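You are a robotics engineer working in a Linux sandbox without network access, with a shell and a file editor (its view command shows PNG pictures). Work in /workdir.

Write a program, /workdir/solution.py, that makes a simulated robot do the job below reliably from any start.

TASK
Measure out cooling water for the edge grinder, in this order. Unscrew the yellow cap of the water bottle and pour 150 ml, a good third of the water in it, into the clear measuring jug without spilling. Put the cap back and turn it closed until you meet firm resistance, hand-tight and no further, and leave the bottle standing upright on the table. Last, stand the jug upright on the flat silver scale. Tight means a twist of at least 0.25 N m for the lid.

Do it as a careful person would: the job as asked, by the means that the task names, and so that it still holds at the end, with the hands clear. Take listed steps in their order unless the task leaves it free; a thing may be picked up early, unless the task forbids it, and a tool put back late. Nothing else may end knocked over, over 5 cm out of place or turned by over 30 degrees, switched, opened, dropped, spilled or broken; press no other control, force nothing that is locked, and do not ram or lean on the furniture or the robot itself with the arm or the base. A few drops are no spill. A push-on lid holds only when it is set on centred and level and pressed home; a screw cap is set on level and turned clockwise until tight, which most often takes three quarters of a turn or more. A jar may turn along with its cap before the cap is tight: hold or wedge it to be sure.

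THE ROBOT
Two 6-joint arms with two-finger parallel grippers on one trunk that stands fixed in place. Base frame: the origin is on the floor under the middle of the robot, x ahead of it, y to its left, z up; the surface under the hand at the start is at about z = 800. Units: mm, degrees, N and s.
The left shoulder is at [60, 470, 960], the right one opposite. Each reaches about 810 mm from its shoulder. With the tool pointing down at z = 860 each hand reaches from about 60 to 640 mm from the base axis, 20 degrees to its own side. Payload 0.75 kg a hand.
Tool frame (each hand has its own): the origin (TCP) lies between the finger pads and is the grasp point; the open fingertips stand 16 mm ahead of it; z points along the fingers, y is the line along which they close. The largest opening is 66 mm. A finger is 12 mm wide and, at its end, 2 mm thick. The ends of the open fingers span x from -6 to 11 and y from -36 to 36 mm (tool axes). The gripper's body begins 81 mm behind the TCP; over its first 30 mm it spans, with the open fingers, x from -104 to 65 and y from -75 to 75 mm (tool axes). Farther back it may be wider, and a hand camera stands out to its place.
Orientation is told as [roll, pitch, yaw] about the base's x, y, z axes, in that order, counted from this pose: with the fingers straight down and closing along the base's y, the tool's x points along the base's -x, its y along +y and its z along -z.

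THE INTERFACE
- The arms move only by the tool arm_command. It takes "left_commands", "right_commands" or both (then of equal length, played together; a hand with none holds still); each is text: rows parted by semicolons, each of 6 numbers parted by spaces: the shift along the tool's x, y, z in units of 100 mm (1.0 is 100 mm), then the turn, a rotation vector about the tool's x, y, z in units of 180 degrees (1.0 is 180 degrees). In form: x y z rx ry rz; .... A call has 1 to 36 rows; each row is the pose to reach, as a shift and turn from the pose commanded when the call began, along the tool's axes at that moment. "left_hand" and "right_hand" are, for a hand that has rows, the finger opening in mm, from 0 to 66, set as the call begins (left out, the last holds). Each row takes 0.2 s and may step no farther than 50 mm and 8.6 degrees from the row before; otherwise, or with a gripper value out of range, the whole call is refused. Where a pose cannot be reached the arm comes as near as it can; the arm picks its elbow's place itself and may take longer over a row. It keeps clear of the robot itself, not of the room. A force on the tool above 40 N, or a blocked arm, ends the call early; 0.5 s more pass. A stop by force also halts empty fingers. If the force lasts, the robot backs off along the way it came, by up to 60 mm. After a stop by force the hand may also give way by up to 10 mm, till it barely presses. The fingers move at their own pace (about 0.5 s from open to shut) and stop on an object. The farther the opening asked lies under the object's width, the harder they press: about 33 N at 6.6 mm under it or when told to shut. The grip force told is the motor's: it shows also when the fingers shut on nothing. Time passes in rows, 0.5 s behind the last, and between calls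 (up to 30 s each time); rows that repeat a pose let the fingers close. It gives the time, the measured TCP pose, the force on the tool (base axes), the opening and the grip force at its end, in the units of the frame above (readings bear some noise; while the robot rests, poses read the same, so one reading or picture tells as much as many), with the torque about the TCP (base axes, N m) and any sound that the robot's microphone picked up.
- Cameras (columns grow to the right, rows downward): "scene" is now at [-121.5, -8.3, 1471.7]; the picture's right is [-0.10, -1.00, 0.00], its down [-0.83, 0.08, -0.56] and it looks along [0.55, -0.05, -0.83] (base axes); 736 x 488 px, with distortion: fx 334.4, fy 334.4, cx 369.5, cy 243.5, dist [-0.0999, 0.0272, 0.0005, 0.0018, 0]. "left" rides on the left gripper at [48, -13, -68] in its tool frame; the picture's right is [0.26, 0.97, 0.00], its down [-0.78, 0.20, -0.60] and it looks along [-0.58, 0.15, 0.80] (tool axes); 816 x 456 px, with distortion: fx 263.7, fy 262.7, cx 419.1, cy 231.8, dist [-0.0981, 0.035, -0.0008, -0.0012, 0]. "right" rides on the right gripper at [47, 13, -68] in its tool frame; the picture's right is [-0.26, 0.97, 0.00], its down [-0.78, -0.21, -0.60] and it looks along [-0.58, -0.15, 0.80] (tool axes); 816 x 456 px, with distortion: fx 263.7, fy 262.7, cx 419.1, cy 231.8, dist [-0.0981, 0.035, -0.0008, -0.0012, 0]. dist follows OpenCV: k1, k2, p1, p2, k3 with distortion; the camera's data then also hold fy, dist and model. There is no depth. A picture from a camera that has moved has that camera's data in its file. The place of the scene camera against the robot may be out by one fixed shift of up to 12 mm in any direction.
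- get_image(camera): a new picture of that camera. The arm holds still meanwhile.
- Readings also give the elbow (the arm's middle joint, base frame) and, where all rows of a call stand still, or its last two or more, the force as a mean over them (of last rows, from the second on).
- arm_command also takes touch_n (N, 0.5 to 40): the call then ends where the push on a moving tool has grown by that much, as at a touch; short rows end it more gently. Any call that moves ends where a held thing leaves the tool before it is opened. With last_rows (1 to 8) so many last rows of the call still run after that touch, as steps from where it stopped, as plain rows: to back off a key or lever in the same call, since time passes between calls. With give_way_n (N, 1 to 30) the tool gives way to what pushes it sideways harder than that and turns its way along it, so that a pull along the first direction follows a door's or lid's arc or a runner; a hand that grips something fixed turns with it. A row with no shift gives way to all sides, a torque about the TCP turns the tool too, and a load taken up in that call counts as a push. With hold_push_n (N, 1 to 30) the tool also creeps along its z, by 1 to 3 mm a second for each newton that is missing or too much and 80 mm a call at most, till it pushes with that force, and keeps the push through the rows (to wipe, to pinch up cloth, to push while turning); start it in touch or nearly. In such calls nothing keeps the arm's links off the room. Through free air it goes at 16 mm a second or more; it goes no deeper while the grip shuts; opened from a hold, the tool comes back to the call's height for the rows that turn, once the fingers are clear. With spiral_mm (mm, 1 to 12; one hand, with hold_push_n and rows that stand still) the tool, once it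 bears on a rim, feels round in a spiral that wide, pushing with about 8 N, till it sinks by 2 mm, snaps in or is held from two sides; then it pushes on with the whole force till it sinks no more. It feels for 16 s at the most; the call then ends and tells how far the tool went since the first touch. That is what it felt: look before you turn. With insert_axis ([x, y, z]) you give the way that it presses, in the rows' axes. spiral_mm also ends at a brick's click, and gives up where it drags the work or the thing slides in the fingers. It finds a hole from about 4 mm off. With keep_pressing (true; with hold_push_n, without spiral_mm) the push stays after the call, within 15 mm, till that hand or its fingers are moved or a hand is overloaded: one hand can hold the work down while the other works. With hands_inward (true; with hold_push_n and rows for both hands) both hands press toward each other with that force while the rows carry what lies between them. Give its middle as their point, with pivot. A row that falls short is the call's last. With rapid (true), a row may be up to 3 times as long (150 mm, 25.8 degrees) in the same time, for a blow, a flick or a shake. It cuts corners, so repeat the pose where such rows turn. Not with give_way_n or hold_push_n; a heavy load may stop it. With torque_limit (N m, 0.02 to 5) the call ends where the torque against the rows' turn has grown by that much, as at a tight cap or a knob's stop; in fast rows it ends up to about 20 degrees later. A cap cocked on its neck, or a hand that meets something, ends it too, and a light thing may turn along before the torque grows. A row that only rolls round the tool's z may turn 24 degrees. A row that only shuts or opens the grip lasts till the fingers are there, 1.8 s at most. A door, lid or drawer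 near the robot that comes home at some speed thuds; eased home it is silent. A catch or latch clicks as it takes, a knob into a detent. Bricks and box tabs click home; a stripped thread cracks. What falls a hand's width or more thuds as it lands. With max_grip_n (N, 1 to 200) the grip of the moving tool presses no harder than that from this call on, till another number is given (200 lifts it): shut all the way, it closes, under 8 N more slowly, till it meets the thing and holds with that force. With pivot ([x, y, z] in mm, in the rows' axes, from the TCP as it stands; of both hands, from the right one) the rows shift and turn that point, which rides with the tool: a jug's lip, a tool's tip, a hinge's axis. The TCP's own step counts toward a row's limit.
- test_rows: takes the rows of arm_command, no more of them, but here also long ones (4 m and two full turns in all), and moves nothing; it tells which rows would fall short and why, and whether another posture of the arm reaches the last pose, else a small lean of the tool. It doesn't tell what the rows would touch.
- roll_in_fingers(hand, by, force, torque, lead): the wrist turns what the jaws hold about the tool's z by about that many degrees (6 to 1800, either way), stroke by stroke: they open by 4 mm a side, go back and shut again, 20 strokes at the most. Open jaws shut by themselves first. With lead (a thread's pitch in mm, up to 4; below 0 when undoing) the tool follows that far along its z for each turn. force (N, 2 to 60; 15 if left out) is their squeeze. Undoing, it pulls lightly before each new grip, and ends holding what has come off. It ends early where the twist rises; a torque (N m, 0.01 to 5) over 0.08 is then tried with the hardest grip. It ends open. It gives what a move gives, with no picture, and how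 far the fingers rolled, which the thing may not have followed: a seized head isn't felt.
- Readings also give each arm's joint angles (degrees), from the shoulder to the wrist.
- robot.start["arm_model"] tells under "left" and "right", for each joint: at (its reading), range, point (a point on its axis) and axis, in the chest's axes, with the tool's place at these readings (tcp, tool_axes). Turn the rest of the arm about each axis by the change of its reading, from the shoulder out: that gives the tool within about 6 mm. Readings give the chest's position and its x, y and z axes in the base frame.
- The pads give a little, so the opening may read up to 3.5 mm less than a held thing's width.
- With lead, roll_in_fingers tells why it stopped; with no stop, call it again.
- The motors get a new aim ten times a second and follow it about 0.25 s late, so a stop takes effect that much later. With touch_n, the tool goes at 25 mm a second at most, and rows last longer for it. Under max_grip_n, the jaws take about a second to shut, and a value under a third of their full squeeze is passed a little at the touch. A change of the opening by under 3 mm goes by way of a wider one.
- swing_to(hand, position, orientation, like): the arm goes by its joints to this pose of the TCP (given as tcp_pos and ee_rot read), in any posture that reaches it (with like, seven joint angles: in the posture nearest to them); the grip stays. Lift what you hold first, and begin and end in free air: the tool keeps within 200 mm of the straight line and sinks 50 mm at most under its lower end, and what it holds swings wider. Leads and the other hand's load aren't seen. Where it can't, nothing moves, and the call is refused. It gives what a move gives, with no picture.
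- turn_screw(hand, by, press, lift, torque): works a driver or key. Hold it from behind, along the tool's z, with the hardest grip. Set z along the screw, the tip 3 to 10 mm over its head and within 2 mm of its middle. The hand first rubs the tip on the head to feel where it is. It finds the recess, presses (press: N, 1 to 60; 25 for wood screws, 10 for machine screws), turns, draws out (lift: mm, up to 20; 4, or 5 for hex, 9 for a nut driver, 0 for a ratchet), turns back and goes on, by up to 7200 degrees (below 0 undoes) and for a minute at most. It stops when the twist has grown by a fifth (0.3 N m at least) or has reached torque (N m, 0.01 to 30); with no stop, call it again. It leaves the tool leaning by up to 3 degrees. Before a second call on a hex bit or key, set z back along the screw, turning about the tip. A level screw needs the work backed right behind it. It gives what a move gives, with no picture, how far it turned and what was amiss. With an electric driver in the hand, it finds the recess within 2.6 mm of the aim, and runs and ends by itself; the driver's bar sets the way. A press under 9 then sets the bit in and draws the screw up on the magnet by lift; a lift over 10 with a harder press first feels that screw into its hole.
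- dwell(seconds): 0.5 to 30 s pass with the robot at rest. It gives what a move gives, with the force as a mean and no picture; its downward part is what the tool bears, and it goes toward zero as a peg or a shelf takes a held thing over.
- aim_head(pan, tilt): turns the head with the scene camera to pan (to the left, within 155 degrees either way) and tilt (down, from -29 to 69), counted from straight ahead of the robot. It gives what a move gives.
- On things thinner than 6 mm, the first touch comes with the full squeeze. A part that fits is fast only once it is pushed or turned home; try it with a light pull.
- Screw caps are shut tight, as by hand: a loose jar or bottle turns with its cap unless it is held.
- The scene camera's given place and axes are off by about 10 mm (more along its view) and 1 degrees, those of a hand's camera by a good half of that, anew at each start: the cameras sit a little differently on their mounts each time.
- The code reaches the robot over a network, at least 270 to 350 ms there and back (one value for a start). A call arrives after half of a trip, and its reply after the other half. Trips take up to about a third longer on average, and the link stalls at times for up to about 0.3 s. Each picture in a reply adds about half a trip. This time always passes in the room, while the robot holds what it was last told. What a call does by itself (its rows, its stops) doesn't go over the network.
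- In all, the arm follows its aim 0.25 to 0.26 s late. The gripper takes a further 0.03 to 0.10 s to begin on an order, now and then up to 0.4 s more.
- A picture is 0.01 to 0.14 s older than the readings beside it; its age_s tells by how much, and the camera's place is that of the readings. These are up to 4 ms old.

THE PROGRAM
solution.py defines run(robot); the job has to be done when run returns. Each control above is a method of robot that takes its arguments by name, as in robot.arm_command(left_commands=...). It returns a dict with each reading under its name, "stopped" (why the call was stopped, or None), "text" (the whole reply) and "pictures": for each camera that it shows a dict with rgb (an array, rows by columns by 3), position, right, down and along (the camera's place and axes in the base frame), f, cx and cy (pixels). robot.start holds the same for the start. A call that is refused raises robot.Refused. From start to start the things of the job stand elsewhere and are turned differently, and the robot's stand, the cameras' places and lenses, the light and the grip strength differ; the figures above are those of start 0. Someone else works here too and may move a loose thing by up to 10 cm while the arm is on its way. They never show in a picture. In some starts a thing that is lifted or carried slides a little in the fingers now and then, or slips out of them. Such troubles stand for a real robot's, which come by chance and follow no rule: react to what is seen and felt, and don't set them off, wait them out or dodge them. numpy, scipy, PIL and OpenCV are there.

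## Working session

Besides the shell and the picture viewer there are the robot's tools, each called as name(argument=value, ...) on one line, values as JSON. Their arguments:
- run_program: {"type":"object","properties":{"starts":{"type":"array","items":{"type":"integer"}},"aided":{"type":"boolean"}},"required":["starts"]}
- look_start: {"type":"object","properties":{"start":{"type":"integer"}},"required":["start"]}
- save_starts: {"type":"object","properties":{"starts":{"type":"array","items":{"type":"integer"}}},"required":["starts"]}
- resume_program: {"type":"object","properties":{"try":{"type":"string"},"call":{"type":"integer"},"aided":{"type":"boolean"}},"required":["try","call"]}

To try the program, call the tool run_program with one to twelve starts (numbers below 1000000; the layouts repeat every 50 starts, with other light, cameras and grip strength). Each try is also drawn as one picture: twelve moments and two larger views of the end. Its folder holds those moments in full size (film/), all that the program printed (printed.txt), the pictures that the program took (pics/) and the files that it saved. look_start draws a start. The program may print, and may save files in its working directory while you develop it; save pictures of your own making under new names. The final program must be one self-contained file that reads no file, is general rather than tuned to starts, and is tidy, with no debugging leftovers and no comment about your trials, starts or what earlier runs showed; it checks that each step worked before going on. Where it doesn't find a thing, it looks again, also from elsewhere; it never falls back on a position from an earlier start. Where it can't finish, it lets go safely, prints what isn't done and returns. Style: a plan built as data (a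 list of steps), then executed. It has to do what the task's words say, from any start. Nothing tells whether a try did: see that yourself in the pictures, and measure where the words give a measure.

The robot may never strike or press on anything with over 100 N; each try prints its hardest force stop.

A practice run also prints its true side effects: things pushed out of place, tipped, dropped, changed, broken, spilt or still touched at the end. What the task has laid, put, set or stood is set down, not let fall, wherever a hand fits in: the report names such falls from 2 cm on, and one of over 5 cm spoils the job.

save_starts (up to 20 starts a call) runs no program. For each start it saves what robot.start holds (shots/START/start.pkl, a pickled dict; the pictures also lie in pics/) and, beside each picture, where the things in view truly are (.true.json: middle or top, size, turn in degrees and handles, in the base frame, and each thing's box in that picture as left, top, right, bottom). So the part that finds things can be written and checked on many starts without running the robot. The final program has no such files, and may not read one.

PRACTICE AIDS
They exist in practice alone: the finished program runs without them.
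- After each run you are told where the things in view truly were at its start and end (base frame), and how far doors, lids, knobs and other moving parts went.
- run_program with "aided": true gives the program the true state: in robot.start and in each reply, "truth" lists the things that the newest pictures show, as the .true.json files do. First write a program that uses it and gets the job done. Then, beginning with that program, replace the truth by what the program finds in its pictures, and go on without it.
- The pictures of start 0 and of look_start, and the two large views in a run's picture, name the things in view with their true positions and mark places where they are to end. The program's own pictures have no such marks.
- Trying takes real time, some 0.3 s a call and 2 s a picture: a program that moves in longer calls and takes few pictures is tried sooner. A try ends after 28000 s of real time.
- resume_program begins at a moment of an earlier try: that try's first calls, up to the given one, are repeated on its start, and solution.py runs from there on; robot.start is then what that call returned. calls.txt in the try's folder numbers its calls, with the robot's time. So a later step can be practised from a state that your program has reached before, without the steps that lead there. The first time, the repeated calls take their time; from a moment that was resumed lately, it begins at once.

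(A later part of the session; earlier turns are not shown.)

```bash
cd /workdir; cat dev/s3_job.py
```

```text
# ---------------------------------------------------------------- what is known of the room

BOTTLE_BALLS = np.array([[0.0, 0, z, 33] for z in range(20, 141, 15)] + [[0, 0, 160, 27], [0, 0, 180, 18], [0, 0, 202, 16]])
JUG_BALLS = np.array([[*(toward(a) * np.interp(z, [0, 125, 145], [JUG_BASE, JUG_RIM - 1, rim_radius(a)]) + z * UP), 2]
                      for z in (25, 55, 85, 115, 130, 145) for a in range(0, 360, 10)]
                     + [[x, 0, z, 12] for x in (70, JUG_HANDLE - 12) for z in range(42, 119, 19)])
RESTS = {"left": Pose([280, 400, 1180], tool_axes(-18, 65)), "right": Pose([280, -400, 1180], tool_axes(18, 65))}


class Job:
    """The robot, and where the things are. The bottle's and the jug's poses are those of their bases."""

    def __init__(self, robot):
        self.robot = robot
        readings = dict(robot.start)
        self.left, self.right = self.arms = [Arm(robot, readings, name) for name in ("left", "right")]
        self.eye = self.scale = self.jug = self.stand = None
        self.glass = np.zeros((0, 4))
        self.bottle_hold = self.cap_hold = self.jug_hold = None
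        self.station = None
        self.poured = 0.0

    @property
    def bottle(self):
        return self.left.pose @ self.bottle_hold if self.bottle_hold else self.stand

    def holding(self, bottle):
        """The left hand's pose that gives the bottle this pose."""
        return bottle @ self.bottle_hold.inverse()

    def look(self, pictures=1):
        taken = [self.robot.get_image(camera="scene")["pictures"]["scene"] for _ in range(pictures)]
        return View(dict(taken[0], rgb=np.mean([picture["rgb"] for picture in taken], 0)), self.eye)

    def obstacles(self, arm, but=""):
        other = self.left if arm is self.right else self.right
        things = [("bottle", BOTTLE_BALLS, self.bottle), ("jug", JUG_BALLS, self.jug)]
        return np.vstack([self.glass, other.balls(other.joints)]
                         + [placed(balls, pose) for name, balls, pose in things if pose and name != but])

    def room(self, arm, poses, but="", width=OPEN, load=np.zeros((0, 4))):
        """The least gap that an arm and its load leave in these poses; far below zero where it cannot reach them."""
        slack = min(arm.slack(pose) for pose in poses)
        if slack < 0:
            return slack - 1000
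        taken = [np.vstack([arm.balls(arm.solve(pose), width), placed(load, pose)]) for pose in poses]
        return gap(np.vstack(taken), self.obstacles(arm, but))

    def rest(self, arm):
        arm.sweep(RESTS[arm.name])


# ---------------------------------------------------------------- finding the things

SURVEY = [(25, 380, 1170, -20, 70, -25), (45, 480, 1150, 15, 85, 40), (62, 420, 1130, 20, 55, -10), (45, 330, 1120, 0, 100, 0)]
JUG_VIEWS = [(25, 35), (0, 45), (-25, 30), (20, 55), (-20, 50), (0, 25), (45, 25), (12, 30), (-12, 38)]


def survey_with(arm):
    """Pictures of the table from four postures, each with its joint readings."""
    taken = []
    for heading, reach, z, lean, dip, roll in SURVEY:
        axes = about_z(heading * arm.side) @ turn([-lean * arm.side, 0, 0]) @ tool_axes(0, dip, roll * arm.side)
        arm.sweep(Pose(at_height(arm.shoulder + toward(heading * arm.side) * reach, z), axes))
        taken.append((arm.look(), arm.solve(arm.pose, arm.joints)))
    arm.mount = find_mount(arm, [view for view, _ in taken])
    return taken


def find_bottle(job, views):
    """The pose of the bottle, standing closed on the table, or None."""
    for view in views:
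        for middle, _ in yellow_spots(view):
            guess = Pose(at_height(view.on_level(middle, TABLE + np.mean(RING_AND_CAP)), TABLE))
            if norm(guess.p - job.left.shoulder) < 780:
                found = fit_yellow([view], guess, RING_AND_CAP, [20, 20, 0.01], within=10, least=0.45)
                if found:
                    return found
    return None


def look_for_jug(job, arm, expected, evidence=()):
    """Look at the jug from one place after another, until its rim stands out clearly."""
    evidence, rim = list(evidence), expected + JUG_HEIGHT * UP
    for bearing, rise in JUG_VIEWS:
        direction = about_z(heading_of(arm.shoulder - rim) + arm.side * bearing) @ about_y(-rise)[:, 0]
        poses = [arm.facing(rim, rim + distance * direction) for distance in range(260, 600, 40)]
        around = job.obstacles(arm)
        poses = (pose for pose in poses if arm.slack(pose) > 0 and pose.p[2] > 1070
                 and gap(np.vstack([arm.balls(q) for q in arm.way_to(pose)]), around) > 30)
        pose = next(poses, None)
        if not pose:
            continue
        arm.sweep(pose)
        evidence.append(rim_evidence(arm.look(), rim[2]))
        if len(evidence) >= 3:
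            found, score = find_rim(evidence, rim[2])
            note('  jug', (bearing, rise), found.p, heading_of(found.R[:, 0]), 'score', score)
            if score > (8 if norm(found.p - rim) < 15 else 10):
                return found.shifted(-JUG_HEIGHT * UP)
    raise Trouble("the jug is not to be seen")


def find_things(job):
    for arm in job.arms:
        arm.swing(Pose([300, -480 * arm.side, 1160], tool_axes(0, 90)))
    job.robot.aim_head(pan=3, tilt=47)
    scene = job.look(pictures=2)
    grain = table_grain(scene)
    taken, sightings = [], []
    for arm in job.arms:
        for view, joints in survey_with(arm):
            taken.append((arm, view, joints))
            placing = register(view.seen_from(arm.forward(joints) @ arm.mount), grain)
            if placing:
                view, pixels, points = placing
                some = np.linspace(0, len(pixels) - 1, 40).astype(int)
                sightings.append((arm, joints, view.rays(pixels[some]) @ view.pose.R, scene.project(points[some])))
        job.rest(arm)
        if sum(sighting[0] is arm for sighting in sightings) < 2:
            raise Trouble(f"the {arm.name} camera does not recognise the table")
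    job.eye = calibrate(scene, job.arms, sightings)
    views = [scene.seen_from(job.eye)] + [view.seen_from(arm.forward(q + arm.offsets) @ arm.mount) for arm, view, q in taken]
    job.glass = np.array([[x, y, TABLE + z, 16] for x, y, _ in find_glass(views[0]) for z in (60, 115, 165)]).reshape(-1, 4)
    job.scale = next(filter(None, map(find_scale, views)), None)
    job.stand = find_bottle(job, [job.look()] + views)
    if not job.scale or not job.stand:
        raise Trouble(f"the {'bottle' if job.scale else 'scale'} is not to be seen")
    evidence = [rim_evidence(view, TABLE + JUG_HEIGHT) for view in views]
    rim, score = find_rim(evidence, TABLE + JUG_HEIGHT)
    job.jug = rim.shifted(-JUG_HEIGHT * UP)
    if score < 11:
        job.jug = look_for_jug(job, job.right, job.jug.p)
        job.rest(job.right)
    note('found', job.stand.p, job.jug.p, heading_of(job.jug.R[:, 0]), score, job.scale.p)


# ---------------------------------------------------------------- the bottle

GRIP_HEIGHT, GRIP_DEPTH = 100.0, 13.0
BOTTLE_GRASP = Pose([GRIP_DEPTH, 0, GRIP_HEIGHT], tool_axes(0, 0))
FULL_WEIGHT, NEWTON_PER_ML = 4.3, 0.00981


def best_side(job, place):
    """An upright bottle's pose at a place, turned to where the left hand best gets at it, and the room there."""
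    options = []
    for veer in range(-100, 101, 10):
        bottle = Pose(place, about_z(heading_of(place - job.left.shoulder) + veer))
        room = job.room(job.left, [bottle.shifted(z * UP) @ BOTTLE_GRASP for z in (0, 60, 120, 185)], but="bottle")
        options.append((min(room, 20) - 0.1 * abs(veer), bottle, room))
    return max(options, key=lambda option: option[0])[1:]


def close_in_on_bottle(job):
    """Bring the open left fingers round the cap; False if the bottle is no longer where it was."""
    arm = job.left
    job.stand, room = best_side(job, job.stand.p)
    if room < 0:
        raise Trouble("there is no room to take the bottle")
    axes = job.stand.R @ tool_axes(0, 50)
    watch = Pose(job.stand @ [0, 0, MOUTH] - 65 * axes[:, 2], axes)
    arm.sweep(watch.shifted(40 * UP), grip=OPEN)
    views = []
    for pose in (lambda: watch, lambda: job.stand.shifted(118 * UP) @ BOTTLE_GRASP):
        arm.move(pose(), mm=10)
        views.append(arm.look())
        seen = fit_yellow(views, job.stand, RING_AND_CAP, [20, 20, 1], within=25)
        if not seen or norm(seen.p - job.stand.p) > 15:
            arm.move(watch, watch.shifted(60 * UP))
            return False
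        job.stand = Pose(at_height(seen.p, TABLE), seen.R)
    return True


def take_bottle(job):
    arm = job.left
    for _ in range(5):
        if close_in_on_bottle(job):
            grasp = job.stand @ BOTTLE_GRASP
            arm.move(grasp.shifted(85 * UP), mm=8)
            arm.settle(mm=1.5, tries=2)
            arm.move(grasp, mm=7)
            arm.grip(0)
            tell(arm, 'grip'); arm.look(); truth('water bottle')
            if 48 < arm.width < 62:
                job.bottle_hold, arm.load = arm.pose.inverse() @ job.stand, FULL_WEIGHT
                arm.move(grasp.shifted(15 * UP), mm=3)
                if arm.width > 48:
                    return
                job.bottle_hold, arm.load = None, 0.0
            arm.grip(OPEN)
            arm.move(grasp.shifted(220 * UP), mm=10)
        job.rest(arm)
        job.stand = find_bottle(job, [job.look(), arm.look(), job.right.look()])
        if not job.stand:
            raise Trouble("the bottle is not to be seen standing on the table")
    raise Trouble("the bottle could not be taken")


def carry_bottle(job, bottle):
    """Carry the upright bottle to a pose, over whatever is in the way."""
    arm = job.left
    here, there = arm.forward(arm.goal), job.holding(bottle)
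    load = placed(BOTTLE_BALLS, job.bottle_hold)
    for z in range(int(max(here.p[2], there.p[2])), 1140, 15):
        lifted = [Pose(at_height(pose.p, z), pose.R) for pose in (here, there)]
        if job.room(arm, lifted[0].line_to(lifted[1], 25, 10), "bottle", load=load) > 30:
            break
    arm.move(*lifted, there, mm=14)
    if arm.width < 45:
        raise Trouble("the bottle slipped out of the fingers")


def present_bottle(job):
    """Hold the bottle upright where the right hand can work on it from above."""
    if not job.station:
        places = [np.array([x, y, z]) for z in (900.0, 925.0) for y in (-140, -110, -170) for x in (270, 240, 210, 310)]
        poses = [Pose(place, about_z(heading_of(place - job.left.shoulder))) for place in places]
        load = placed(BOTTLE_BALLS, job.bottle_hold)
        job.station = max(poses, key=lambda pose: min(35, job.room(job.left, [job.holding(pose)], "bottle", load=load)))
    carry_bottle(job, job.station)
    tell(job.left, 'station'); job.left.look(); truth('water bottle', 'lid')


def note_neck(job, seen):
    """Allow for the bottle's lean and slide in the fingers, now that its neck has been seen."""
    bottle = job.bottle
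    grip, neck = bottle @ [0, 0, GRIP_HEIGHT], seen @ [0, 0, CAP[0]]
    bottle = bottle.turned(turn_onto(bottle.R[:, 2], neck - grip), grip)
    job.bottle_hold = job.left.pose.inverse() @ bottle.shifted(neck - bottle @ [0, 0, CAP[0]])
    note('neck', neck, 'base', job.bottle.p, 'axis', job.bottle.R[:, 2] * 57.3)


# ---------------------------------------------------------------- the cap

CAP_GRASP = 213.0
STROKE = 160.0


def over_bottle(job, height, roll):
    """The right hand's pose on the bottle's axis, pointing down at it."""
    bottle = job.bottle
    place = bottle @ [0, 0, height]
    axes = tool_axes(heading_of(place - job.right.shoulder), 90, roll + job.right.offsets[5])
    return Pose(place, turn_onto(UP, bottle.R[:, 2]) @ axes)


def grip_cap(job, roll):
    """Centre the right hand on the cap as seen from two sides, and close on it at this roll."""
    arm = job.right
    taken = []
    for height, angle in ((MOUTH + 40, 0), (MOUTH + 24, roll)):
        arm.sweep(over_bottle(job, height, angle), grip=52)
        view = arm.look()
        taken.append((view, job.left.pose.inverse() @ view.pose))
        seen = fit_yellow([view.seen_from(job.left.pose @ pose) for view, pose in taken], job.bottle, RING_AND_CAP, 15)
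        if not seen:
            raise Trouble("the cap is not to be seen on the bottle")
        note_neck(job, seen)
    arm.move(over_bottle(job, CAP_GRASP, roll), mm=4)
    arm.settle(over_bottle(job, CAP_GRASP, roll))
    tell(arm, 'at cap')
    arm.grip(0)
    tell(arm, 'cap'); arm.look(); truth('water bottle', 'lid')
    if not 26 < arm.width < 35:
        raise Trouble("the fingers missed the cap")


def regrip_cap(job, roll):
    arm = job.right
    arm.grip(46)
    arm.screw(roll + arm.offsets[5] - arm.goal[5])
    arm.settle()
    arm.grip(0)


def unscrew_cap(job):
    arm = job.right
    present_bottle(job)
    arm.sweep(over_bottle(job, MOUTH + 60, 0))
    grip_cap(job, STROKE)
    for _ in range(4):
        arm.screw(-20, THREAD_PITCH, degrees=3)
        arm.screw(20 - 2 * STROKE, THREAD_PITCH)
        seat, before = arm.forward(arm.goal), job.bottle.inverse() @ arm.pose
        tell(arm, 'unscrewed'); tell(job.left)
        arm.move(seat @ Pose([0, 0, -14]), mm=2)
        if arm.width > 26 and (job.bottle.inverse() @ arm.pose.p)[2] > before.p[2] + 8:
            job.cap_hold = before.inverse() @ Pose([0, 0, THREAD_PITCH * 2 * STROKE / 360])
            arm.move(seat @ Pose([0, 0, -45]), mm=6)
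            v = arm.look(); fit_yellow([v], job.bottle, RING, 10); fit_yellow([v], arm.pose @ job.cap_hold, CAP, 4); truth('water bottle', 'lid')
            job.rest(arm)
            return
        arm.move(seat, mm=3)
        regrip_cap(job, STROKE)
    raise Trouble("the cap does not come off")


def set_cap_on(job):
    """Line the held cap up with the ring on the bottle's neck, and lower it onto the thread."""
    arm = job.right
    seated = THREAD_PITCH * THREAD_TURN / 360

    def cap_at(height):
        pose = over_bottle(job, CAP_GRASP, -STROKE)
        return pose.shifted(job.bottle @ [0, 0, CAP[0] + height] - pose @ job.cap_hold @ [0, 0, CAP[0]])

    arm.sweep(over_bottle(job, MOUTH + 60, 0))
    taken = []
    for pose in (lambda: over_bottle(job, MOUTH + 45, 0), lambda: cap_at(40)):
        arm.sweep(pose())
        view = arm.look()
        taken.append((view, job.left.pose.inverse() @ view.pose))
        neck = fit_yellow([view.seen_from(job.left.pose @ pose) for view, pose in taken], job.bottle, RING, 15, within=25)
        cap = fit_yellow([view], arm.pose @ job.cap_hold, CAP, 4, within=12)
        if not neck or not cap:
            raise Trouble(f"the {'cap' if neck else 'neck'} is not to be seen")
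        note_neck(job, neck)
        job.cap_hold = arm.pose.inverse() @ cap
    arm.move(cap_at(15), mm=4)
    arm.settle(cap_at(14), mm=0.7)
    tell(arm, 'above'); arm.look(); truth('water bottle', 'lid')
    arm.move(cap_at(seated - 3), mm=1.5)
    tell(arm, 'on'); tell(job.left); arm.look(); truth('water bottle', 'lid')


def twist(job):
    """The torque between cap and bottle, as both wrists feel it."""
    return (job.right.moment[2] - job.left.moment[2]) / 2


def close_bottle(job):
    arm = job.right
    present_bottle(job)
    set_cap_on(job)
    arm.screw(190, THREAD_PITCH)
    while arm.goal[5] - arm.offsets[5] < STROKE and twist(job) < 0.38:
        arm.screw(6, THREAD_PITCH, degrees=3)
        note('twist', arm.joints[5], arm.moment[2], job.left.moment[2])
    arm.look(); truth('water bottle', 'lid')
    arm.grip(52)
    job.cap_hold = None
    arm.move(arm.forward(arm.goal) @ Pose([0, 0, -50]), mm=8)
    job.rest(arm)


# ---------------------------------------------------------------- pouring

INSIDE = ([0, 140, 192, MOUTH], [31.5, 31.5, 12, MOUTH_RADIUS])
WAITING_TILT = 45.0


def water_held(tilt):
    """The most water, in ml, that stays in the bottle at a tilt."""
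    z = np.arange(0.5, MOUTH)
    radius = np.interp(z, *INSIDE)
    level = np.clip((MOUTH_RADIUS - (MOUTH - z) / np.tan(np.radians(tilt))) / radius, -1, 1)
    return (radius ** 2 * (np.arccos(level) - level * np.sqrt(1 - level ** 2))).sum() / 1000


def pouring_way(job):
    """The bottle's pose over the jug as a function of its tilt, from the side that leaves the most room."""
    def way(heading, side, height):
        def bottle_at(tilt):
            axes = about_z(heading) @ turn([-side * tilt, 0, 0])
            back = np.interp(tilt, [0, WAITING_TILT, 60], [130, 45, 22])
            above = np.interp(tilt, [0, WAITING_TILT, 60, 68, 85], [245, 130, 62, 42, 28])
            lip = job.jug.p + (JUG_HEIGHT + height + above) * UP - back * toward(heading + 90 * side)
            return Pose(lip - axes @ [0, side * MOUTH_RADIUS, MOUTH], axes)
        return bottle_at

    options = []
    to_jug = (job.jug.p - job.left.shoulder)[:2]
    load = placed(BOTTLE_BALLS, job.bottle_hold)
    for side, veer, height in product((1, -1), (0, 15, -15, 30, -30), (0, 12, 25)):
        bottle_at = way(heading_of(to_jug) - side * np.degrees(np.arcsin(135 / norm(to_jug))) + veer, side, height)
        poses = [job.holding(bottle_at(tilt)) for tilt in (0, 15, 30, 45, 55, 62, 68, 76, 88)]
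        room = job.room(job.left, poses, "bottle", job.left.width, load)
        options.append((min(room, 14) - 0.1 * abs(veer) - 0.15 * height + 2 * side, room, bottle_at, (side, veer, height)))
    _, room, bottle_at, dbg = max(options, key=lambda option: option[0])
    note('pour way', dbg, room)
    if room < 3:
        raise Trouble("there is no room to pour")
    return bottle_at


def tilt_bottle(job, bottle_at, start, end, degrees):
    tilts = np.linspace(start, end, int(abs(end - start) / degrees) + 2)[1:]
    job.left.follow([job.holding(bottle_at(tilt)) for tilt in tilts])


def weigh(arm):
    """What the hand bears. The joints' friction fades out of the reading as the arm rests."""
    forces = [-arm.call("dwell", seconds=20)[arm.name + "_mean force"][2] for _ in range(7)]
    fading = np.exp(-20 * np.arange(6) / 38)
    note('weigh', forces, np.polyfit(fading, forces[1:], 1)[1])
    return np.polyfit(fading, forces[1:], 1)[1]


def pour_water(job):
    arm = job.left
    bottle_at = pouring_way(job)
    carry_bottle(job, bottle_at(0))
    tilt_bottle(job, bottle_at, 0, WAITING_TILT, 2)
    job.jug = look_for_jug(job, job.right, job.jug.p)
    weigh(arm)
    tilt = WAITING_TILT
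    for to in (60, 66, 72, 77, 80):
        tilt_bottle(job, bottle_at, tilt, to, 0.3 if tilt > 50 else 1); tilt = to
        arm.call('dwell', seconds=5); tell(arm, to); note('tilt', angle_between(UP, job.bottle.R[:, 2]), water_held(to)); job.right.look(); arm.look(); truth('water bottle')
        if to in (72, 80): weigh(arm); note('tilt', angle_between(UP, job.bottle.R[:, 2]))
    job.look()
    tilt_bottle(job, bottle_at, tilt, 0, 2)
    arm.load -= WANTED_ML * NEWTON_PER_ML
    job.rest(job.right)


# ---------------------------------------------------------------- putting things down

def stand_bottle(job):
    arm = job.left
    place, _ = best_side(job, job.stand.p)
    carry_bottle(job, place.shifted(25 * UP))
    arm.move(job.holding(place.shifted(-2 * UP)), mm=2)
    tell(arm, 'down'); arm.look(); truth('water bottle')
    arm.load = 0.0
    arm.move(job.holding(place.shifted(-3 * UP)), mm=0.2)
    tell(arm, 'down2'); arm.look(); truth('water bottle')
    job.stand, job.bottle_hold = place, None
    arm.grip(OPEN)
    arm.move(arm.forward(arm.goal).shifted(215 * UP), mm=8)
    job.rest(arm)
    job.stand = find_bottle(job, [job.look()]); truth('water bottle', 'lid')


RIM_OPENING, JUG_LIFT = 40.0, 30.0


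def plan_carry(job, arm, jug, place):
    """The best pinch on the jug's wall for standing it on a place: its merit and the hand's poses, or None."""
    def pinch(base, heading, side, dip):
        axes = about_z(heading) @ turn([-4 * side, 0, 0]) @ tool_axes(0, dip)
        ahead = np.interp(dip, [40, 90], [19, 0])
        return Pose(base + about_z(heading) @ [ahead, 53 * side, JUG_HEIGHT - 20], axes)

    options = []
    top = max(jug.p[2], place[2]) + JUG_LIFT
    for dip, side, veer in product((75, 60, 50, 42), (1, -1), range(-60, 61, 12)):
        heading = heading_of(jug.p - arm.shoulder) + 5 * side + veer
        if not 52 < abs(wrapped(heading + 90 * side - heading_of(jug.R[:, 0]))) < 128:
            continue
        take, put = pinch(jug.p, heading, side, dip), pinch(place, heading_of(place - arm.shoulder) + 5 * side, side, dip)
        high = [take.shifted((top - jug.p[2]) * UP), put.shifted((top - place[2]) * UP)]
        ends = [pose @ Pose([0, 0, -45]) for pose in (take.shifted(25 * UP), put.shifted(25 * UP))]
        load = placed(JUG_BALLS[::3], take.inverse() @ jug)
        room = job.room(arm, [take, put, *high, *ends], "jug", RIM_OPENING)
        if room > 8:
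            room = min(room, job.room(arm, high[0].line_to(high[1], 30, 15), "jug", RIM_OPENING, load))
        if room > 8:
            options.append((min(room, 25) + 0.5 * dip - 0.1 * abs(veer), [ends[0], take, *high, put, ends[1]], (dip, side, veer)))
    return max(options, key=lambda option: option[0], default=None)


def stand_jug(job):
    pan = job.scale @ PAN
    job.jug = look_for_jug(job, job.right, job.jug.p)
    job.rest(job.right)
    plans = [(plan, arm) for arm in job.arms for plan in [plan_carry(job, arm, job.jug, pan)] if plan]
    (_, (before, take, up, over, put, after), dbg), arm = max(plans, key=lambda plan: plan[0][0])
    note('carry', arm.name, dbg)
    arm.sweep(before @ Pose([0, 0, -70]), grip=RIM_OPENING)
    arm.move(before, take, mm=7); tell(arm); arm.look(); truth('measuring jug')
    arm.grip(0); tell(arm); arm.look(); truth('measuring jug')
    arm.load = 2.8
    arm.move(up, mm=4); tell(arm); arm.look(); job.look(); truth('measuring jug')
    arm.move(over, mm=10); tell(arm); arm.look(); truth('measuring jug')
    arm.move(put, mm=2); tell(arm); arm.look(); truth('measuring jug')
    arm.load = 0.0
    arm.move(put.shifted(-1 * UP), mm=0.2); tell(arm); arm.look(); truth('measuring jug')
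    arm.grip(RIM_OPENING)
    arm.move(after, after @ Pose([0, 0, -70]), mm=8)
    job.rest(arm)
    job.look(); truth('measuring jug')


PLAN = [
    ("find the things", find_things),
    ("take the bottle", take_bottle),
    ("unscrew the cap", unscrew_cap),
    ("pour 150 ml into the jug", pour_water),
    ("screw the cap back on", close_bottle),
    ("stand the bottle on the table", stand_bottle),
    ("stand the jug on the scale", stand_jug),
]


def run(robot):
    job = Job(robot)
    for number, (name, step) in enumerate(PLAN):
        try:
            step(job)
        except (Trouble, robot.Refused) as trouble:
            print(f"Stopped: {trouble}. Not done: " + "; ".join(name for name, _ in PLAN[number:]) + ".")
            return
```

```bash
cd /workdir; cat dev/devtail.py dev/build.sh dev/resume.py dev/off.py
```

```text
# ---- dev
import pickle, time
np.set_printoptions(precision=1,suppress=True,linewidth=200)
TRUTH={}; LOG=[]; STATE={}
def note(*a): print('[%d %.0f]'%(len(LOG),STATE.get('clock',0)),*[round(float(x),2) if isinstance(x,(float,np.floating)) else x for x in a])
class Spy:
    def __init__(s,r):
        s._r=r; s.start=r.start; s.Refused=r.Refused; STATE.update({k:v for k,v in r.start.items() if k.startswith(('left_','right_','clock'))})
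        for t in r.start.get('truth',[]): TRUTH[t['name']]=t
    def __getattr__(s,n):
        def f(**kw):
            r=getattr(s._r,n)(**kw); STATE.update({k:v for k,v in r.items() if k.startswith(('left_','right_','clock'))})
            tr=[t for t in r.get('truth',[]) if 'squa' not in t['name']]
            for t in tr: TRUTH[t['name']]=t
            LOG.append(dict(name=n,kw=kw,text=r['text'],stopped=r['stopped'],state=dict(STATE),truth=tr))
            ex=[l for l in r['text'].split('\n') if not l.startswith(('left_','right_','chest','head','clock','taken')) and 'joints allow' not in l]
            if ex: note('   >',n,ex)
            return r
        return f
def tell(a,tag=''):
    g=a.forward(a.goal); note(tag,a.name,a.pose.p,'err',a.pose.p-g.p,turn_vector(a.pose.R@g.R.T),'q',a.joints.round(),'F',a.force,a.readings[a.name+'_moment'],'w',a.width,a.readings[a.name+'_finger_force'])
def truth(*names):
    for n in names:
        if n in TRUTH: note('  TRUE',*[v if k in('name','centre','yaw','tilt','foot_top_z') else (k,v) for k,v in TRUTH[n].items() if k not in('size','handles')])
KEEP={}
def keep(k,v): KEEP.setdefault(k,[]).append((len(LOG),v))
def _enc(x):
    if isinstance(x,Pose): return ('P',x.p,x.R)
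    return x
def _dec(x): return Pose(x[1],x[2]) if isinstance(x,tuple) and x and isinstance(x[0],str) and x[0]=='P' else x
def _dump(job): return [{k:_enc(v) for k,v in o.__dict__.items() if k not in('robot','readings','left','right','arms') and not callable(v) and not isinstance(v,Arm)} for o in[job]+job.arms]
if 'PLAN' in globals():
    def _wrap(n,f):
        def g(job):
            if 'RESUME' in globals() and RESUME:
                import base64
                for o,d in zip([job]+job.arms,pickle.loads(base64.b64decode(RESUME.pop()))): o.__dict__.update({k:_dec(v) for k,v in d.items()})
            keep('job',(f.__name__,pickle.dumps(_dump(job)))); note('==',n); return f(job)
        return g
    if 'FROM' in globals(): PLAN=PLAN[[f.__name__ for n,f in PLAN].index(FROM):]
    if globals().get('UPTO'): PLAN=PLAN[:[f.__name__ for n,f in PLAN].index(UPTO)+1]
    PLAN=[(n,_wrap(n,globals()[f.__name__])) for n,f in PLAN]
    _look=Arm.look
    def _l(a):
        v=_look(a); keep('views',(a.name,dict(v.picture,rgb=cv2.imencode('.png',v.rgb)[1],tool=(a.pose.p,a.pose.R),width=a.width),v.pose.p,v.pose.R,dict(TRUTH))); return v
    Arm.look=_l
_run=globals().get('main') or run
def run(robot):
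    t=time.process_time()
    try: _run(Spy(robot))
    finally: pickle.dump((LOG,KEEP),open('log.pkl','wb')); print('cpu',round(time.process_time()-t))
#!/bin/bash
cd /workdir; cat dev/s1_core.py dev/s2_see.py $(ls dev/s2b_*.py dev/s3_job.py 2>/dev/null) $1 dev/devtail.py > solution.py; python3 -m py_compile solution.py
# usage: resume.py RUN step [upto] [extra.py] -> builds solution.py, prints the call number to resume at
import pickle,sys,base64,os
run,step=sys.argv[1:3]; upto=sys.argv[3] if len(sys.argv)>3 and sys.argv[3]!='-' else None
L,K=pickle.load(open(f'runs/{run}/log.pkl','rb')); base=len([l for l in open(f'runs/{run}/calls.txt') if l[0].isdigit()])-len(L)
n,d=[(n,d) for n,(s,d) in K['job'] if s==step][0]
open('dev/_r.py','w').write(f"\nFROM={step!r}; UPTO={upto!r}; RESUME=[{base64.b64encode(d)!r}]\n"+(open(sys.argv[4]).read() if len(sys.argv)>4 else ''))
os.system('dev/build.sh dev/_r.py'); print('resume',run,'call',n+base)
import pickle,glob,sys,time
for f in ['dev/s1_core.py','dev/s2_see.py']+sorted(glob.glob('dev/s2b_*.py'))+glob.glob('dev/s3_job.py'): exec(compile(open(f).read(),f,'exec'))
np.set_printoptions(precision=1,suppress=True,linewidth=200)
def note(*a): pass
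def views(run):
    L,K=pickle.load(open(run+'/log.pkl','rb')); return [(t,View(dict(p,call=n,rgb=p['rgb'] if p['rgb'].ndim==3 else cv2.imdecode(p['rgb'],1)),Pose(o,R)),T) for n,(t,p,o,R,T) in K['views']]
def runs(pre): return sorted(glob.glob(f'runs/{pre}_start*'),key=lambda s:int(s.split('start')[1]))
def grid_png(ims,cols,f='dev/m.png'):
    ims=[np.clip(i if i.ndim==3 else np.dstack([i]*3),0,255).astype(np.uint8) for i in ims]; ims+=[0*ims[0]]*(-len(ims)%cols)
    cv2.imwrite(f,np.vstack([np.hstack(ims[i:i+cols]) for i in range(0,len(ims),cols)])[...,::-1])
```

```bash
cd /workdir; cut -c1-260 runs/011_start0/printed.txt; ls runs/011_start0 runs/011_start0/pics | head -80 | tr '\n' ' '
```

```text
[0 0] == find the things
[23 56] calib [ 2.6 12.5 -5.   0.4  0.2 -0.8] [ 0.3 -0.5  0.9  0.8 -2.4 -0.7 -0.1  0.1  0.5  0.1  0.  -0. ] [-0.3  1.4 -1.4 -0.8  2.3  4.6  0.7 -0.  -0.4  0.1 -0.4  0. ] rms 1.93
[23 56]   scale 0.8 0.74
[24 56]   yellow (197.6, 213.8) [ 449.9  157.5 1005.7] moved [-0.4 -0.2 -0. ] share 0.95 1
[24 56] found [449.9 157.5 800. ] [460.9 -30.3 800. ] -0.84 24.82 [ 387.8 -192.9  818. ]
[24 56] == take the bottle
[27 65]   yellow (197.6, 213.8) [ 447.9  158.5 1007. ] moved [-2.   1.   1.3] share 0.68 1
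[29 70]   yellow (197.6, 213.8) [ 449.1  157.8 1005.7] moved [ 1.2 -0.6  0. ] share 0.54 2
[33 81] grip left [459.4 149.2 900.4] err [ 0.2 -0.5  0.4] [-0.  -0.1 -0.1] q [ 39.  32. 128.  -0. -70.  -0.] F [ 3.2 -2.5  0.6] [-0.08, -0.14, 0.01] w 54.7 32.8
[34 81]   TRUE water bottle [448.0, 159.0, 906.0] 11.0 0 [800.0, 1013.0]
[35 84] == unscrew the cap
[37 95] station left [ 273.9 -152.9  996. ] err [-0.2 -0.  -4.4] [ 0.1 -0.   0.1] q [ 71.  34.  92.   0. -37.  -0.] F [-0.5 -0.3 -7.1] [-0.16, -0.04, 0.03] w 54.7 32.6
[38 95]   TRUE water bottle [269.0, -141.0, 1002.0] -22.0 0 [895.0, 1108.0]
[38 95]   TRUE lid [269.0, -141.0, 1105.0] -22.0 0 [1098.0, 1112.0]
[41 102]   yellow (197.6, 213.8) [ 268.1 -139.9 1099. ] moved [-1.4  0.3 -3.6] share 0.78 1
[41 102] neck [ 268.1 -139.9 1096.3] base [ 271.3 -140.   893.4] axis [-0.9  0.  57.3]
[43 109]   yellow (197.6, 213.8) [ 267.9 -139.4 1100.1] moved [ 0.   0.2 -0.1] share 0.57 2
[43 109] neck [ 268.  -139.4 1097.4] base [ 271.3 -140.2  894.4] axis [-0.9  0.2 57.3]
[48 119] at cap right [ 268.2 -139.2 1108.5] err [ 0.5 -0.1  0.7] [ 0.2 -0.2 -0. ] q [ 58.   7.  72.  -1. 100. 165.] F [3.3 4.4 3.6] [-0.04, 0.13, 0.04] w 52.1 0.1
[49 121] cap right [ 267.9 -139.3 1108.5] err [ 0.2 -0.2  0.7] [ 0.1 -0.1 -0. ] q [ 58.   7.  72.  -1. 101. 165.] F [3.5 5.2 3.3] [-0.09, 0.22, 0.02] w 30.0 33.6
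[50 121]   TRUE water bottle [269.0, -141.0, 1005.0] -22.0 0 [899.0, 1112.0]
[50 121]   TRUE lid [269.0, -141.0, 1109.0] -22.0 0 [1102.0, 1115.0]
[53 135] unscrewed right [ 266.6 -139.  1112.2] err [-1.1  0.2  1.8] [ 0.3 -0.2  0.1] q [  59.    7.   72.   -1.  101. -155.] F [1.5 2.4 1. ] [-0.15, 0.24, 0.0] w 30.0 33.0
[53 135]  left [ 273.  -153.  1000.3] err [-1.2 -0.1 -0.1] [-0.  -0.5 -0.1] q [ 71.  34.  92.  -0. -37.  -0.] F [ 0.8 -2.1 -5.2] [0.06, -0.13, -0.05] w 54.7 32.6
[56 140]   yellow (197.6, 202.4) [ 268.1 -138.2 1104.4] moved [0.8 1.2 7.8] share 0.68 1
[56 140]   yellow (203.0, 213.8) [ 268.6 -137.6 1155.8] moved [1.7 1.4 4.3] share 0.73 1
[56 140]   TRUE water bottle [269.0, -141.0, 1006.0] -22.0 1 [899.0, 1113.0]
[56 140]   TRUE lid [268.0, -140.0, 1157.0] -62.0 2 [1150.0, 1165.0]
[58 153] == pour 150 ml into the jug
[58 153] pour way (1, 0, 12) 14.32
[66 176]   jug (-25, 30) [458.7 -31.4 945.5] -43.7 score 13.16
[73 323] weigh [6.77, 5.67, 5.03, 4.69, 4.5, 4.13, 4.06] 4.02
[75 334] 60 left [356.  -97.7 971.4] err [ 0.4  0.4 -3.4] [ 0.3 -0.3  0.2] q [ 62.  34.  98.  -2. -42.  62.] F [ 1.4 -4.2 -7.1] [0.13, -0.08, 0.03] w 54.7 32.9
[75 334] tilt 59.62 515.48
[77 334]   TRUE water bottle [355.0, -83.0, 974.0] -33.0 60 [882.0, 1066.0]
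[79 347] 66 left [352.7 -99.5 973.2] err [0.7 0.4 2.7] [-0.3 -0.5  0.2] q [ 62.  34.  98.  -2. -43.  68.] F [-1.   2.  -3.1] [0.11, -0.05, -0.05] w 54.7 33.3
[79 347] tilt 65.65 501.18
[81 347]   TRUE water bottle [352.0, -85.0, 975.0] -38.0 66 [891.0, 1059.0]
[83 360] 72 left [ 349.6 -101.   973.4] err [0.4 0.2 0.1] [ 0.  -0.4  0.2] q [ 63.  34.  98.  -1. -42.  73.] F [ 2.1 -2.1 -4.6] [0.32, 0.0, -0.04] w 54.7 32.7
[83 360] tilt 71.59 472.44
[85 360]   TRUE water bottle [349.0, -86.0, 975.0] -43.0 72 [899.0, 1050.0]
[92 507] weigh [4.71, 4.62, 4.53, 4.35, 4.31, 4.15, 4.07] 4.12
[92 507] tilt 71.59
[94 518] 77 left [ 348.3 -101.9  980.7] err [0.5 0.1 2.2] [-0.2 -0.6  0.1] q [ 63.  34.  98.  -1. -42.  78.] F [ 0.  -0.4 -3.6] [0.27, 0.07, 0.07] w 54.7 32.8
[94 518] tilt 76.53 424.68
[96 518]   TRUE water bottle [348.0, -86.0, 981.0] -48.0 77 [914.0, 1049.0]
[98 528] 80 left [ 347.1 -101.9  982. ] err [-0.2  0.3  0.2] [ 0.1 -0.4  0.1] q [ 63.  33.  98.  -1. -41.  81.] F [ 1.3 -1.5 -6.7] [-0.26, -0.21, 0.01] w 54.7 32.8
[98 528] tilt 79.6 372.71
[100 528]   TRUE water bottle [347.0, -87.0, 982.0] -52.0 80 [920.0, 1045.0]
[107 676] weigh [5.88, 3.9, 3.96, 3.9, 3.8, 3.75, 3.68] 3.74
[107 676] tilt 79.55
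[111 692] == screw the cap back on
[112 697] station left [ 272.9 -152.1  998.7] err [-1.2  0.7 -5.4] [ 0.3  0.2 -0.2] q [ 71.  34.  92.  -1. -35.   1.] F [-2.9  6.9 -6.6] [-0.34, -0.09, -0.05] w 54.7 32.4
[113 697]   TRUE water bottle [269.0, -140.0, 1004.0] -22.0 1 [897.0, 1111.0]
[113 697]   TRUE lid [281.0, -399.0, 1177.0] 96.0 25 [1163.0, 1191.0]
[116 704]   yellow (197.6, 202.4) [ 268.2 -140.2 1105.8] moved [-1.6 -0.3  9.5] share 0.63 1
[116 704]   yellow (203.0, 213.8) [ 269.4 -140.8 1151.4] moved [-0.7 -1.2  2.8] share 0.6 1
[116 704] neck [ 268.2 -140.2 1108.8] base [ 270.9 -139.2  905.8] axis [-0.8 -0.3 57.3]
[118 711]   yellow (197.6, 202.4) [ 270.  -139.  1099.4] moved [ 1.4  1.4 -7.7] share 0.48 2
[118 711]   yellow (203.0, 213.8) [ 269.4 -139.2 1150.6] moved [ 1.   0.6 -2.3] share 0.68 1
[118 711] neck [ 270.  -139.  1102.4] base [ 270.  -140.9  899.4] axis [-0.   0.5 57.3]
[122 720] above right [ 268.7 -139.6 1127.1] err [0.5 0.1 0.2] [ 0. -0.  0.] q [  58.    9.   66.   -0.  106. -155.] F [4.2 7.4 4.7] [-0.38, 0.19, 0.0] w 29.8 32.9
[123 720]   TRUE water bottle [270.0, -141.0, 1008.0] -22.0 1 [901.0, 1115.0]
[123 720]   TRUE lid [269.0, -141.0, 1124.0] -69.0 3 [1117.0, 1131.0]
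[124 724] on right [ 267.4 -140.9 1122.5] err [-0.8 -1.6 10. ] [ 1.6 -1.  -0. ] q [  58.    6.   70.   -0.  102. -155.] F [-4.2 -7.8 -2.8] [0.37, -0.21, 0.0] w 29.8 33.1
[124 724]  left [ 273.9 -152.3 1001. ] err [-0.2  0.5 -3.1] [ 0.5 -0.2 -0.2] q [ 71.  33.  92.  -1. -35.   1.] F [-0.4 -0.3 -5. ] [-0.1, -0.06, -0.02] w 54.7 32.7
[125 724]   TRUE water bottle [269.0, -141.0, 1006.0] -22.0 0 [900.0, 1113.0]
[125 724]   TRUE lid [268.0, -143.0, 1119.0] -69.0 4 [1111.0, 1127.0]
[127 733] twist 41.01 0.04 0.02
[128 735] twist 46.51 0.01 0.02
[129 737] twist 52.91 0.04 -0.04
[130 740] twist 58.61 0.05 -0.03
[131 742] twist 64.71 0.04 -0.01
[132 744] twist 70.71 0.1 0.01
[133 746] twist 76.71 0.06 0.04
[134 748] twist 82.91 0.06 -0.03
[135 750] twist 88.61 0.09 0.02
[136 752] twist 94.71 0.08 -0.01
[137 754] twist 100.61 0.03 0.0
[138 756] twist 106.61 0.04 -0.01
[139 758] twist 112.41 0.1 -0.01
[140 760] twist 118.71 0.03 -0.01
[141 762] twist 124.51 0.05 -0.01
[142 765] twist 130.51 0.1 -0.01
[143 767] twist 136.71 -0.01 0.1
[144 769] twist 142.91 0.09 -0.04
[145 771] twist 148.51 0.09 -0.07
[146 773] twist 154.61 0.08 -0.05
[147 775] twist 160.71 0.08 -0.04
[148 777] twist 166.51 0.08 -0.04
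[149 777]   TRUE water bottle [269.0, -140.0, 1005.0] -21.0 1 [898.0, 1112.0]
[149 777]   TRUE lid [268.0, -142.0, 1110.0] -31.0 1 [1103.0, 1117.0]
[152 789] == stand the bottle on the table
[155 805] down left [461.3 149.  905.3] err [ 1.8 -0.3  5.2] [-0.6 -1.2  0.3] q [ 39.  31. 128.   0. -69.   0.] F [-2.4  1.  -2. ] [-0.04, -0.09, 0.09] w 53.3 29.0
[156 805]   TRUE water bottle [444.0, 163.0, 907.0] 13.0 3 [799.0, 1016.0]
[157 808] down2 left [461.5 148.9 905.3] err [ 2.  -0.4  6.2] [-0.6 -1.1  0.3] q [ 39.  32. 128.   0. -69.   0.] F [ 1.9  0.6 -0.2] [0.0, -0.14, -0.08] w 53.3 28.4
[158 808]   TRUE water bottle [444.0, 163.0, 907.0] 13.0 2 [799.0, 1016.0]
[162 822]   yellow (197.6, 213.8) [ 449.   158.5 1005.7] moved [-2.6 -0.6  0. ] share 0.98 1
[162 822]   TRUE water bottle [447.0, 160.0, 906.0] 13.0 0 [800.0, 1013.0]
[162 822]   TRUE lid [447.0, 160.0, 1012.0] 2.0 0 [1005.0, 1018.0]
[162 822] == stand the jug on the scale
[168 835]   jug (-25, 30) [458.  -31.5 945.5] -49.42 score 14.08
[169 841] carry right (75, 1, 48)
[171 851]  right [404.7 -35.9 925.1] err [-0.2 -0.1 -0.4] [-0.1  0.  -0. ] q [ 48.  34.  67.  10.  67. -56.] F [4.6 4.2 1.1] [-0.2, 0.25, 0.07] w 39.8 0.0
[172 851]   TRUE measuring jug [475.0, -30.0, 872.0] 0.0 0 [800.0, 945.0]
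[173 854]  right [404.7 -34.6 925.8] err [-0.1  1.2  0.3] [ 0.1 -0.5  0.3] q [ 48.  34.  67.  10.  66. -56.] F [6.1 6.5 0.5] [-0.26, 0.1, 0.15] w 3.8 32.3
[174 854]   TRUE measuring jug [481.0, -49.0, 875.0] -19.0 3 [798.0, 952.0]
[175 858]  right [403.7 -34.2 975.4] err [-1.1  1.6  1.9] [ 0.5 -0.  -0.1] q [ 48.  32.  60.  10.  75. -55.] F [-5.9 -6.3 -6.7] [0.19, 0.05, -0.04] w 3.8 33.4
[177 858]   TRUE measuring jug [477.0, -50.0, 921.0] -20.0 4 [841.0, 1000.0]
[178 863]  right [ 373.2 -150.6  973.7] err [-0.1  0.7  0.2] [ 0.2 -0.2 -0.1] q [48.  9. 97. -6. 59.  6.] F [ 2.6  4.3 -1.7] [-0.22, 0.2, -0.01] w 3.8 32.9
[179 863]   TRUE measuring jug [399.0, -221.0, 915.0] -77.0 5 [834.0, 996.0]
[180 869]  right [ 374.5 -149.1  948.2] err [1.2 2.2 4.7] [ 0.5 -0.6 -0.1] q [ 48.  11. 100.  -6.  54.   7.] F [6.4 8.7 5.4] [-0.71, 0.37, -0.07] w 3.8 33.0
[181 869]   TRUE measuring jug [400.0, -220.0, 893.0] -77.0 4 [814.0, 971.0]
[182 872]  right [ 374.2 -149.2  946.9] err [0.9 2.1 4.4] [ 0.6 -0.7  0.2] q [ 48.  11. 100.  -6.  54.   6.] F [-1.8  1.2  1.1] [0.07, -0.22, 0.04] w 3.8 32.7
[183 872]   TRUE measuring jug [400.0, -221.0, 892.0] -77.0 3 [815.0, 970.0]
[187 883]   TRUE measuring jug [402.0, -218.0, 890.0] -76.0 0 [818.0, 963.0]
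cpu 18
runs/011_start0: calls.txt film film.png log.pkl pics printed.txt solution.py  runs/011_start0/pics: 000_left.json 000_left.png 000_right.json 000_right.png 000_scene.json 000_scene.png 005_scene.json 005_scene.png 006_scene.json 006_scene.png 008_left.json 008_left.png 011_left.json 011_left.png 014_left.json 014_left.png 016_left.json 016_left.png 020_right.json 020_right.png 023_right.json 023_right.png 026_right.json 026_right.png 028_right.json 028_right.png 031_scene.json 031_scene.png 035_left.json 035_left.png 038_left.json 038_left.png 045_left.json 045_left.png 050_left.json 050_left.png 054_right.json 054_right.png 057_right.json 057_right.png 065_right.json 065_right.png 074_right.json 074_right.png 083_right.json 083_right.png 085_right.json 085_right.png 087_right.json 087_right.png 105_right.json 105_right.png 106_left.json 106_left.png 110_right.json 110_right.png 111_left.json 111_left.png 115_right.json 115_right.png 116_left.json 116_left.png 131_right.json 131_right.png 132_left.json 132_left.png 135_right.json 135_right.png 136_left.json 136_left.png 
```

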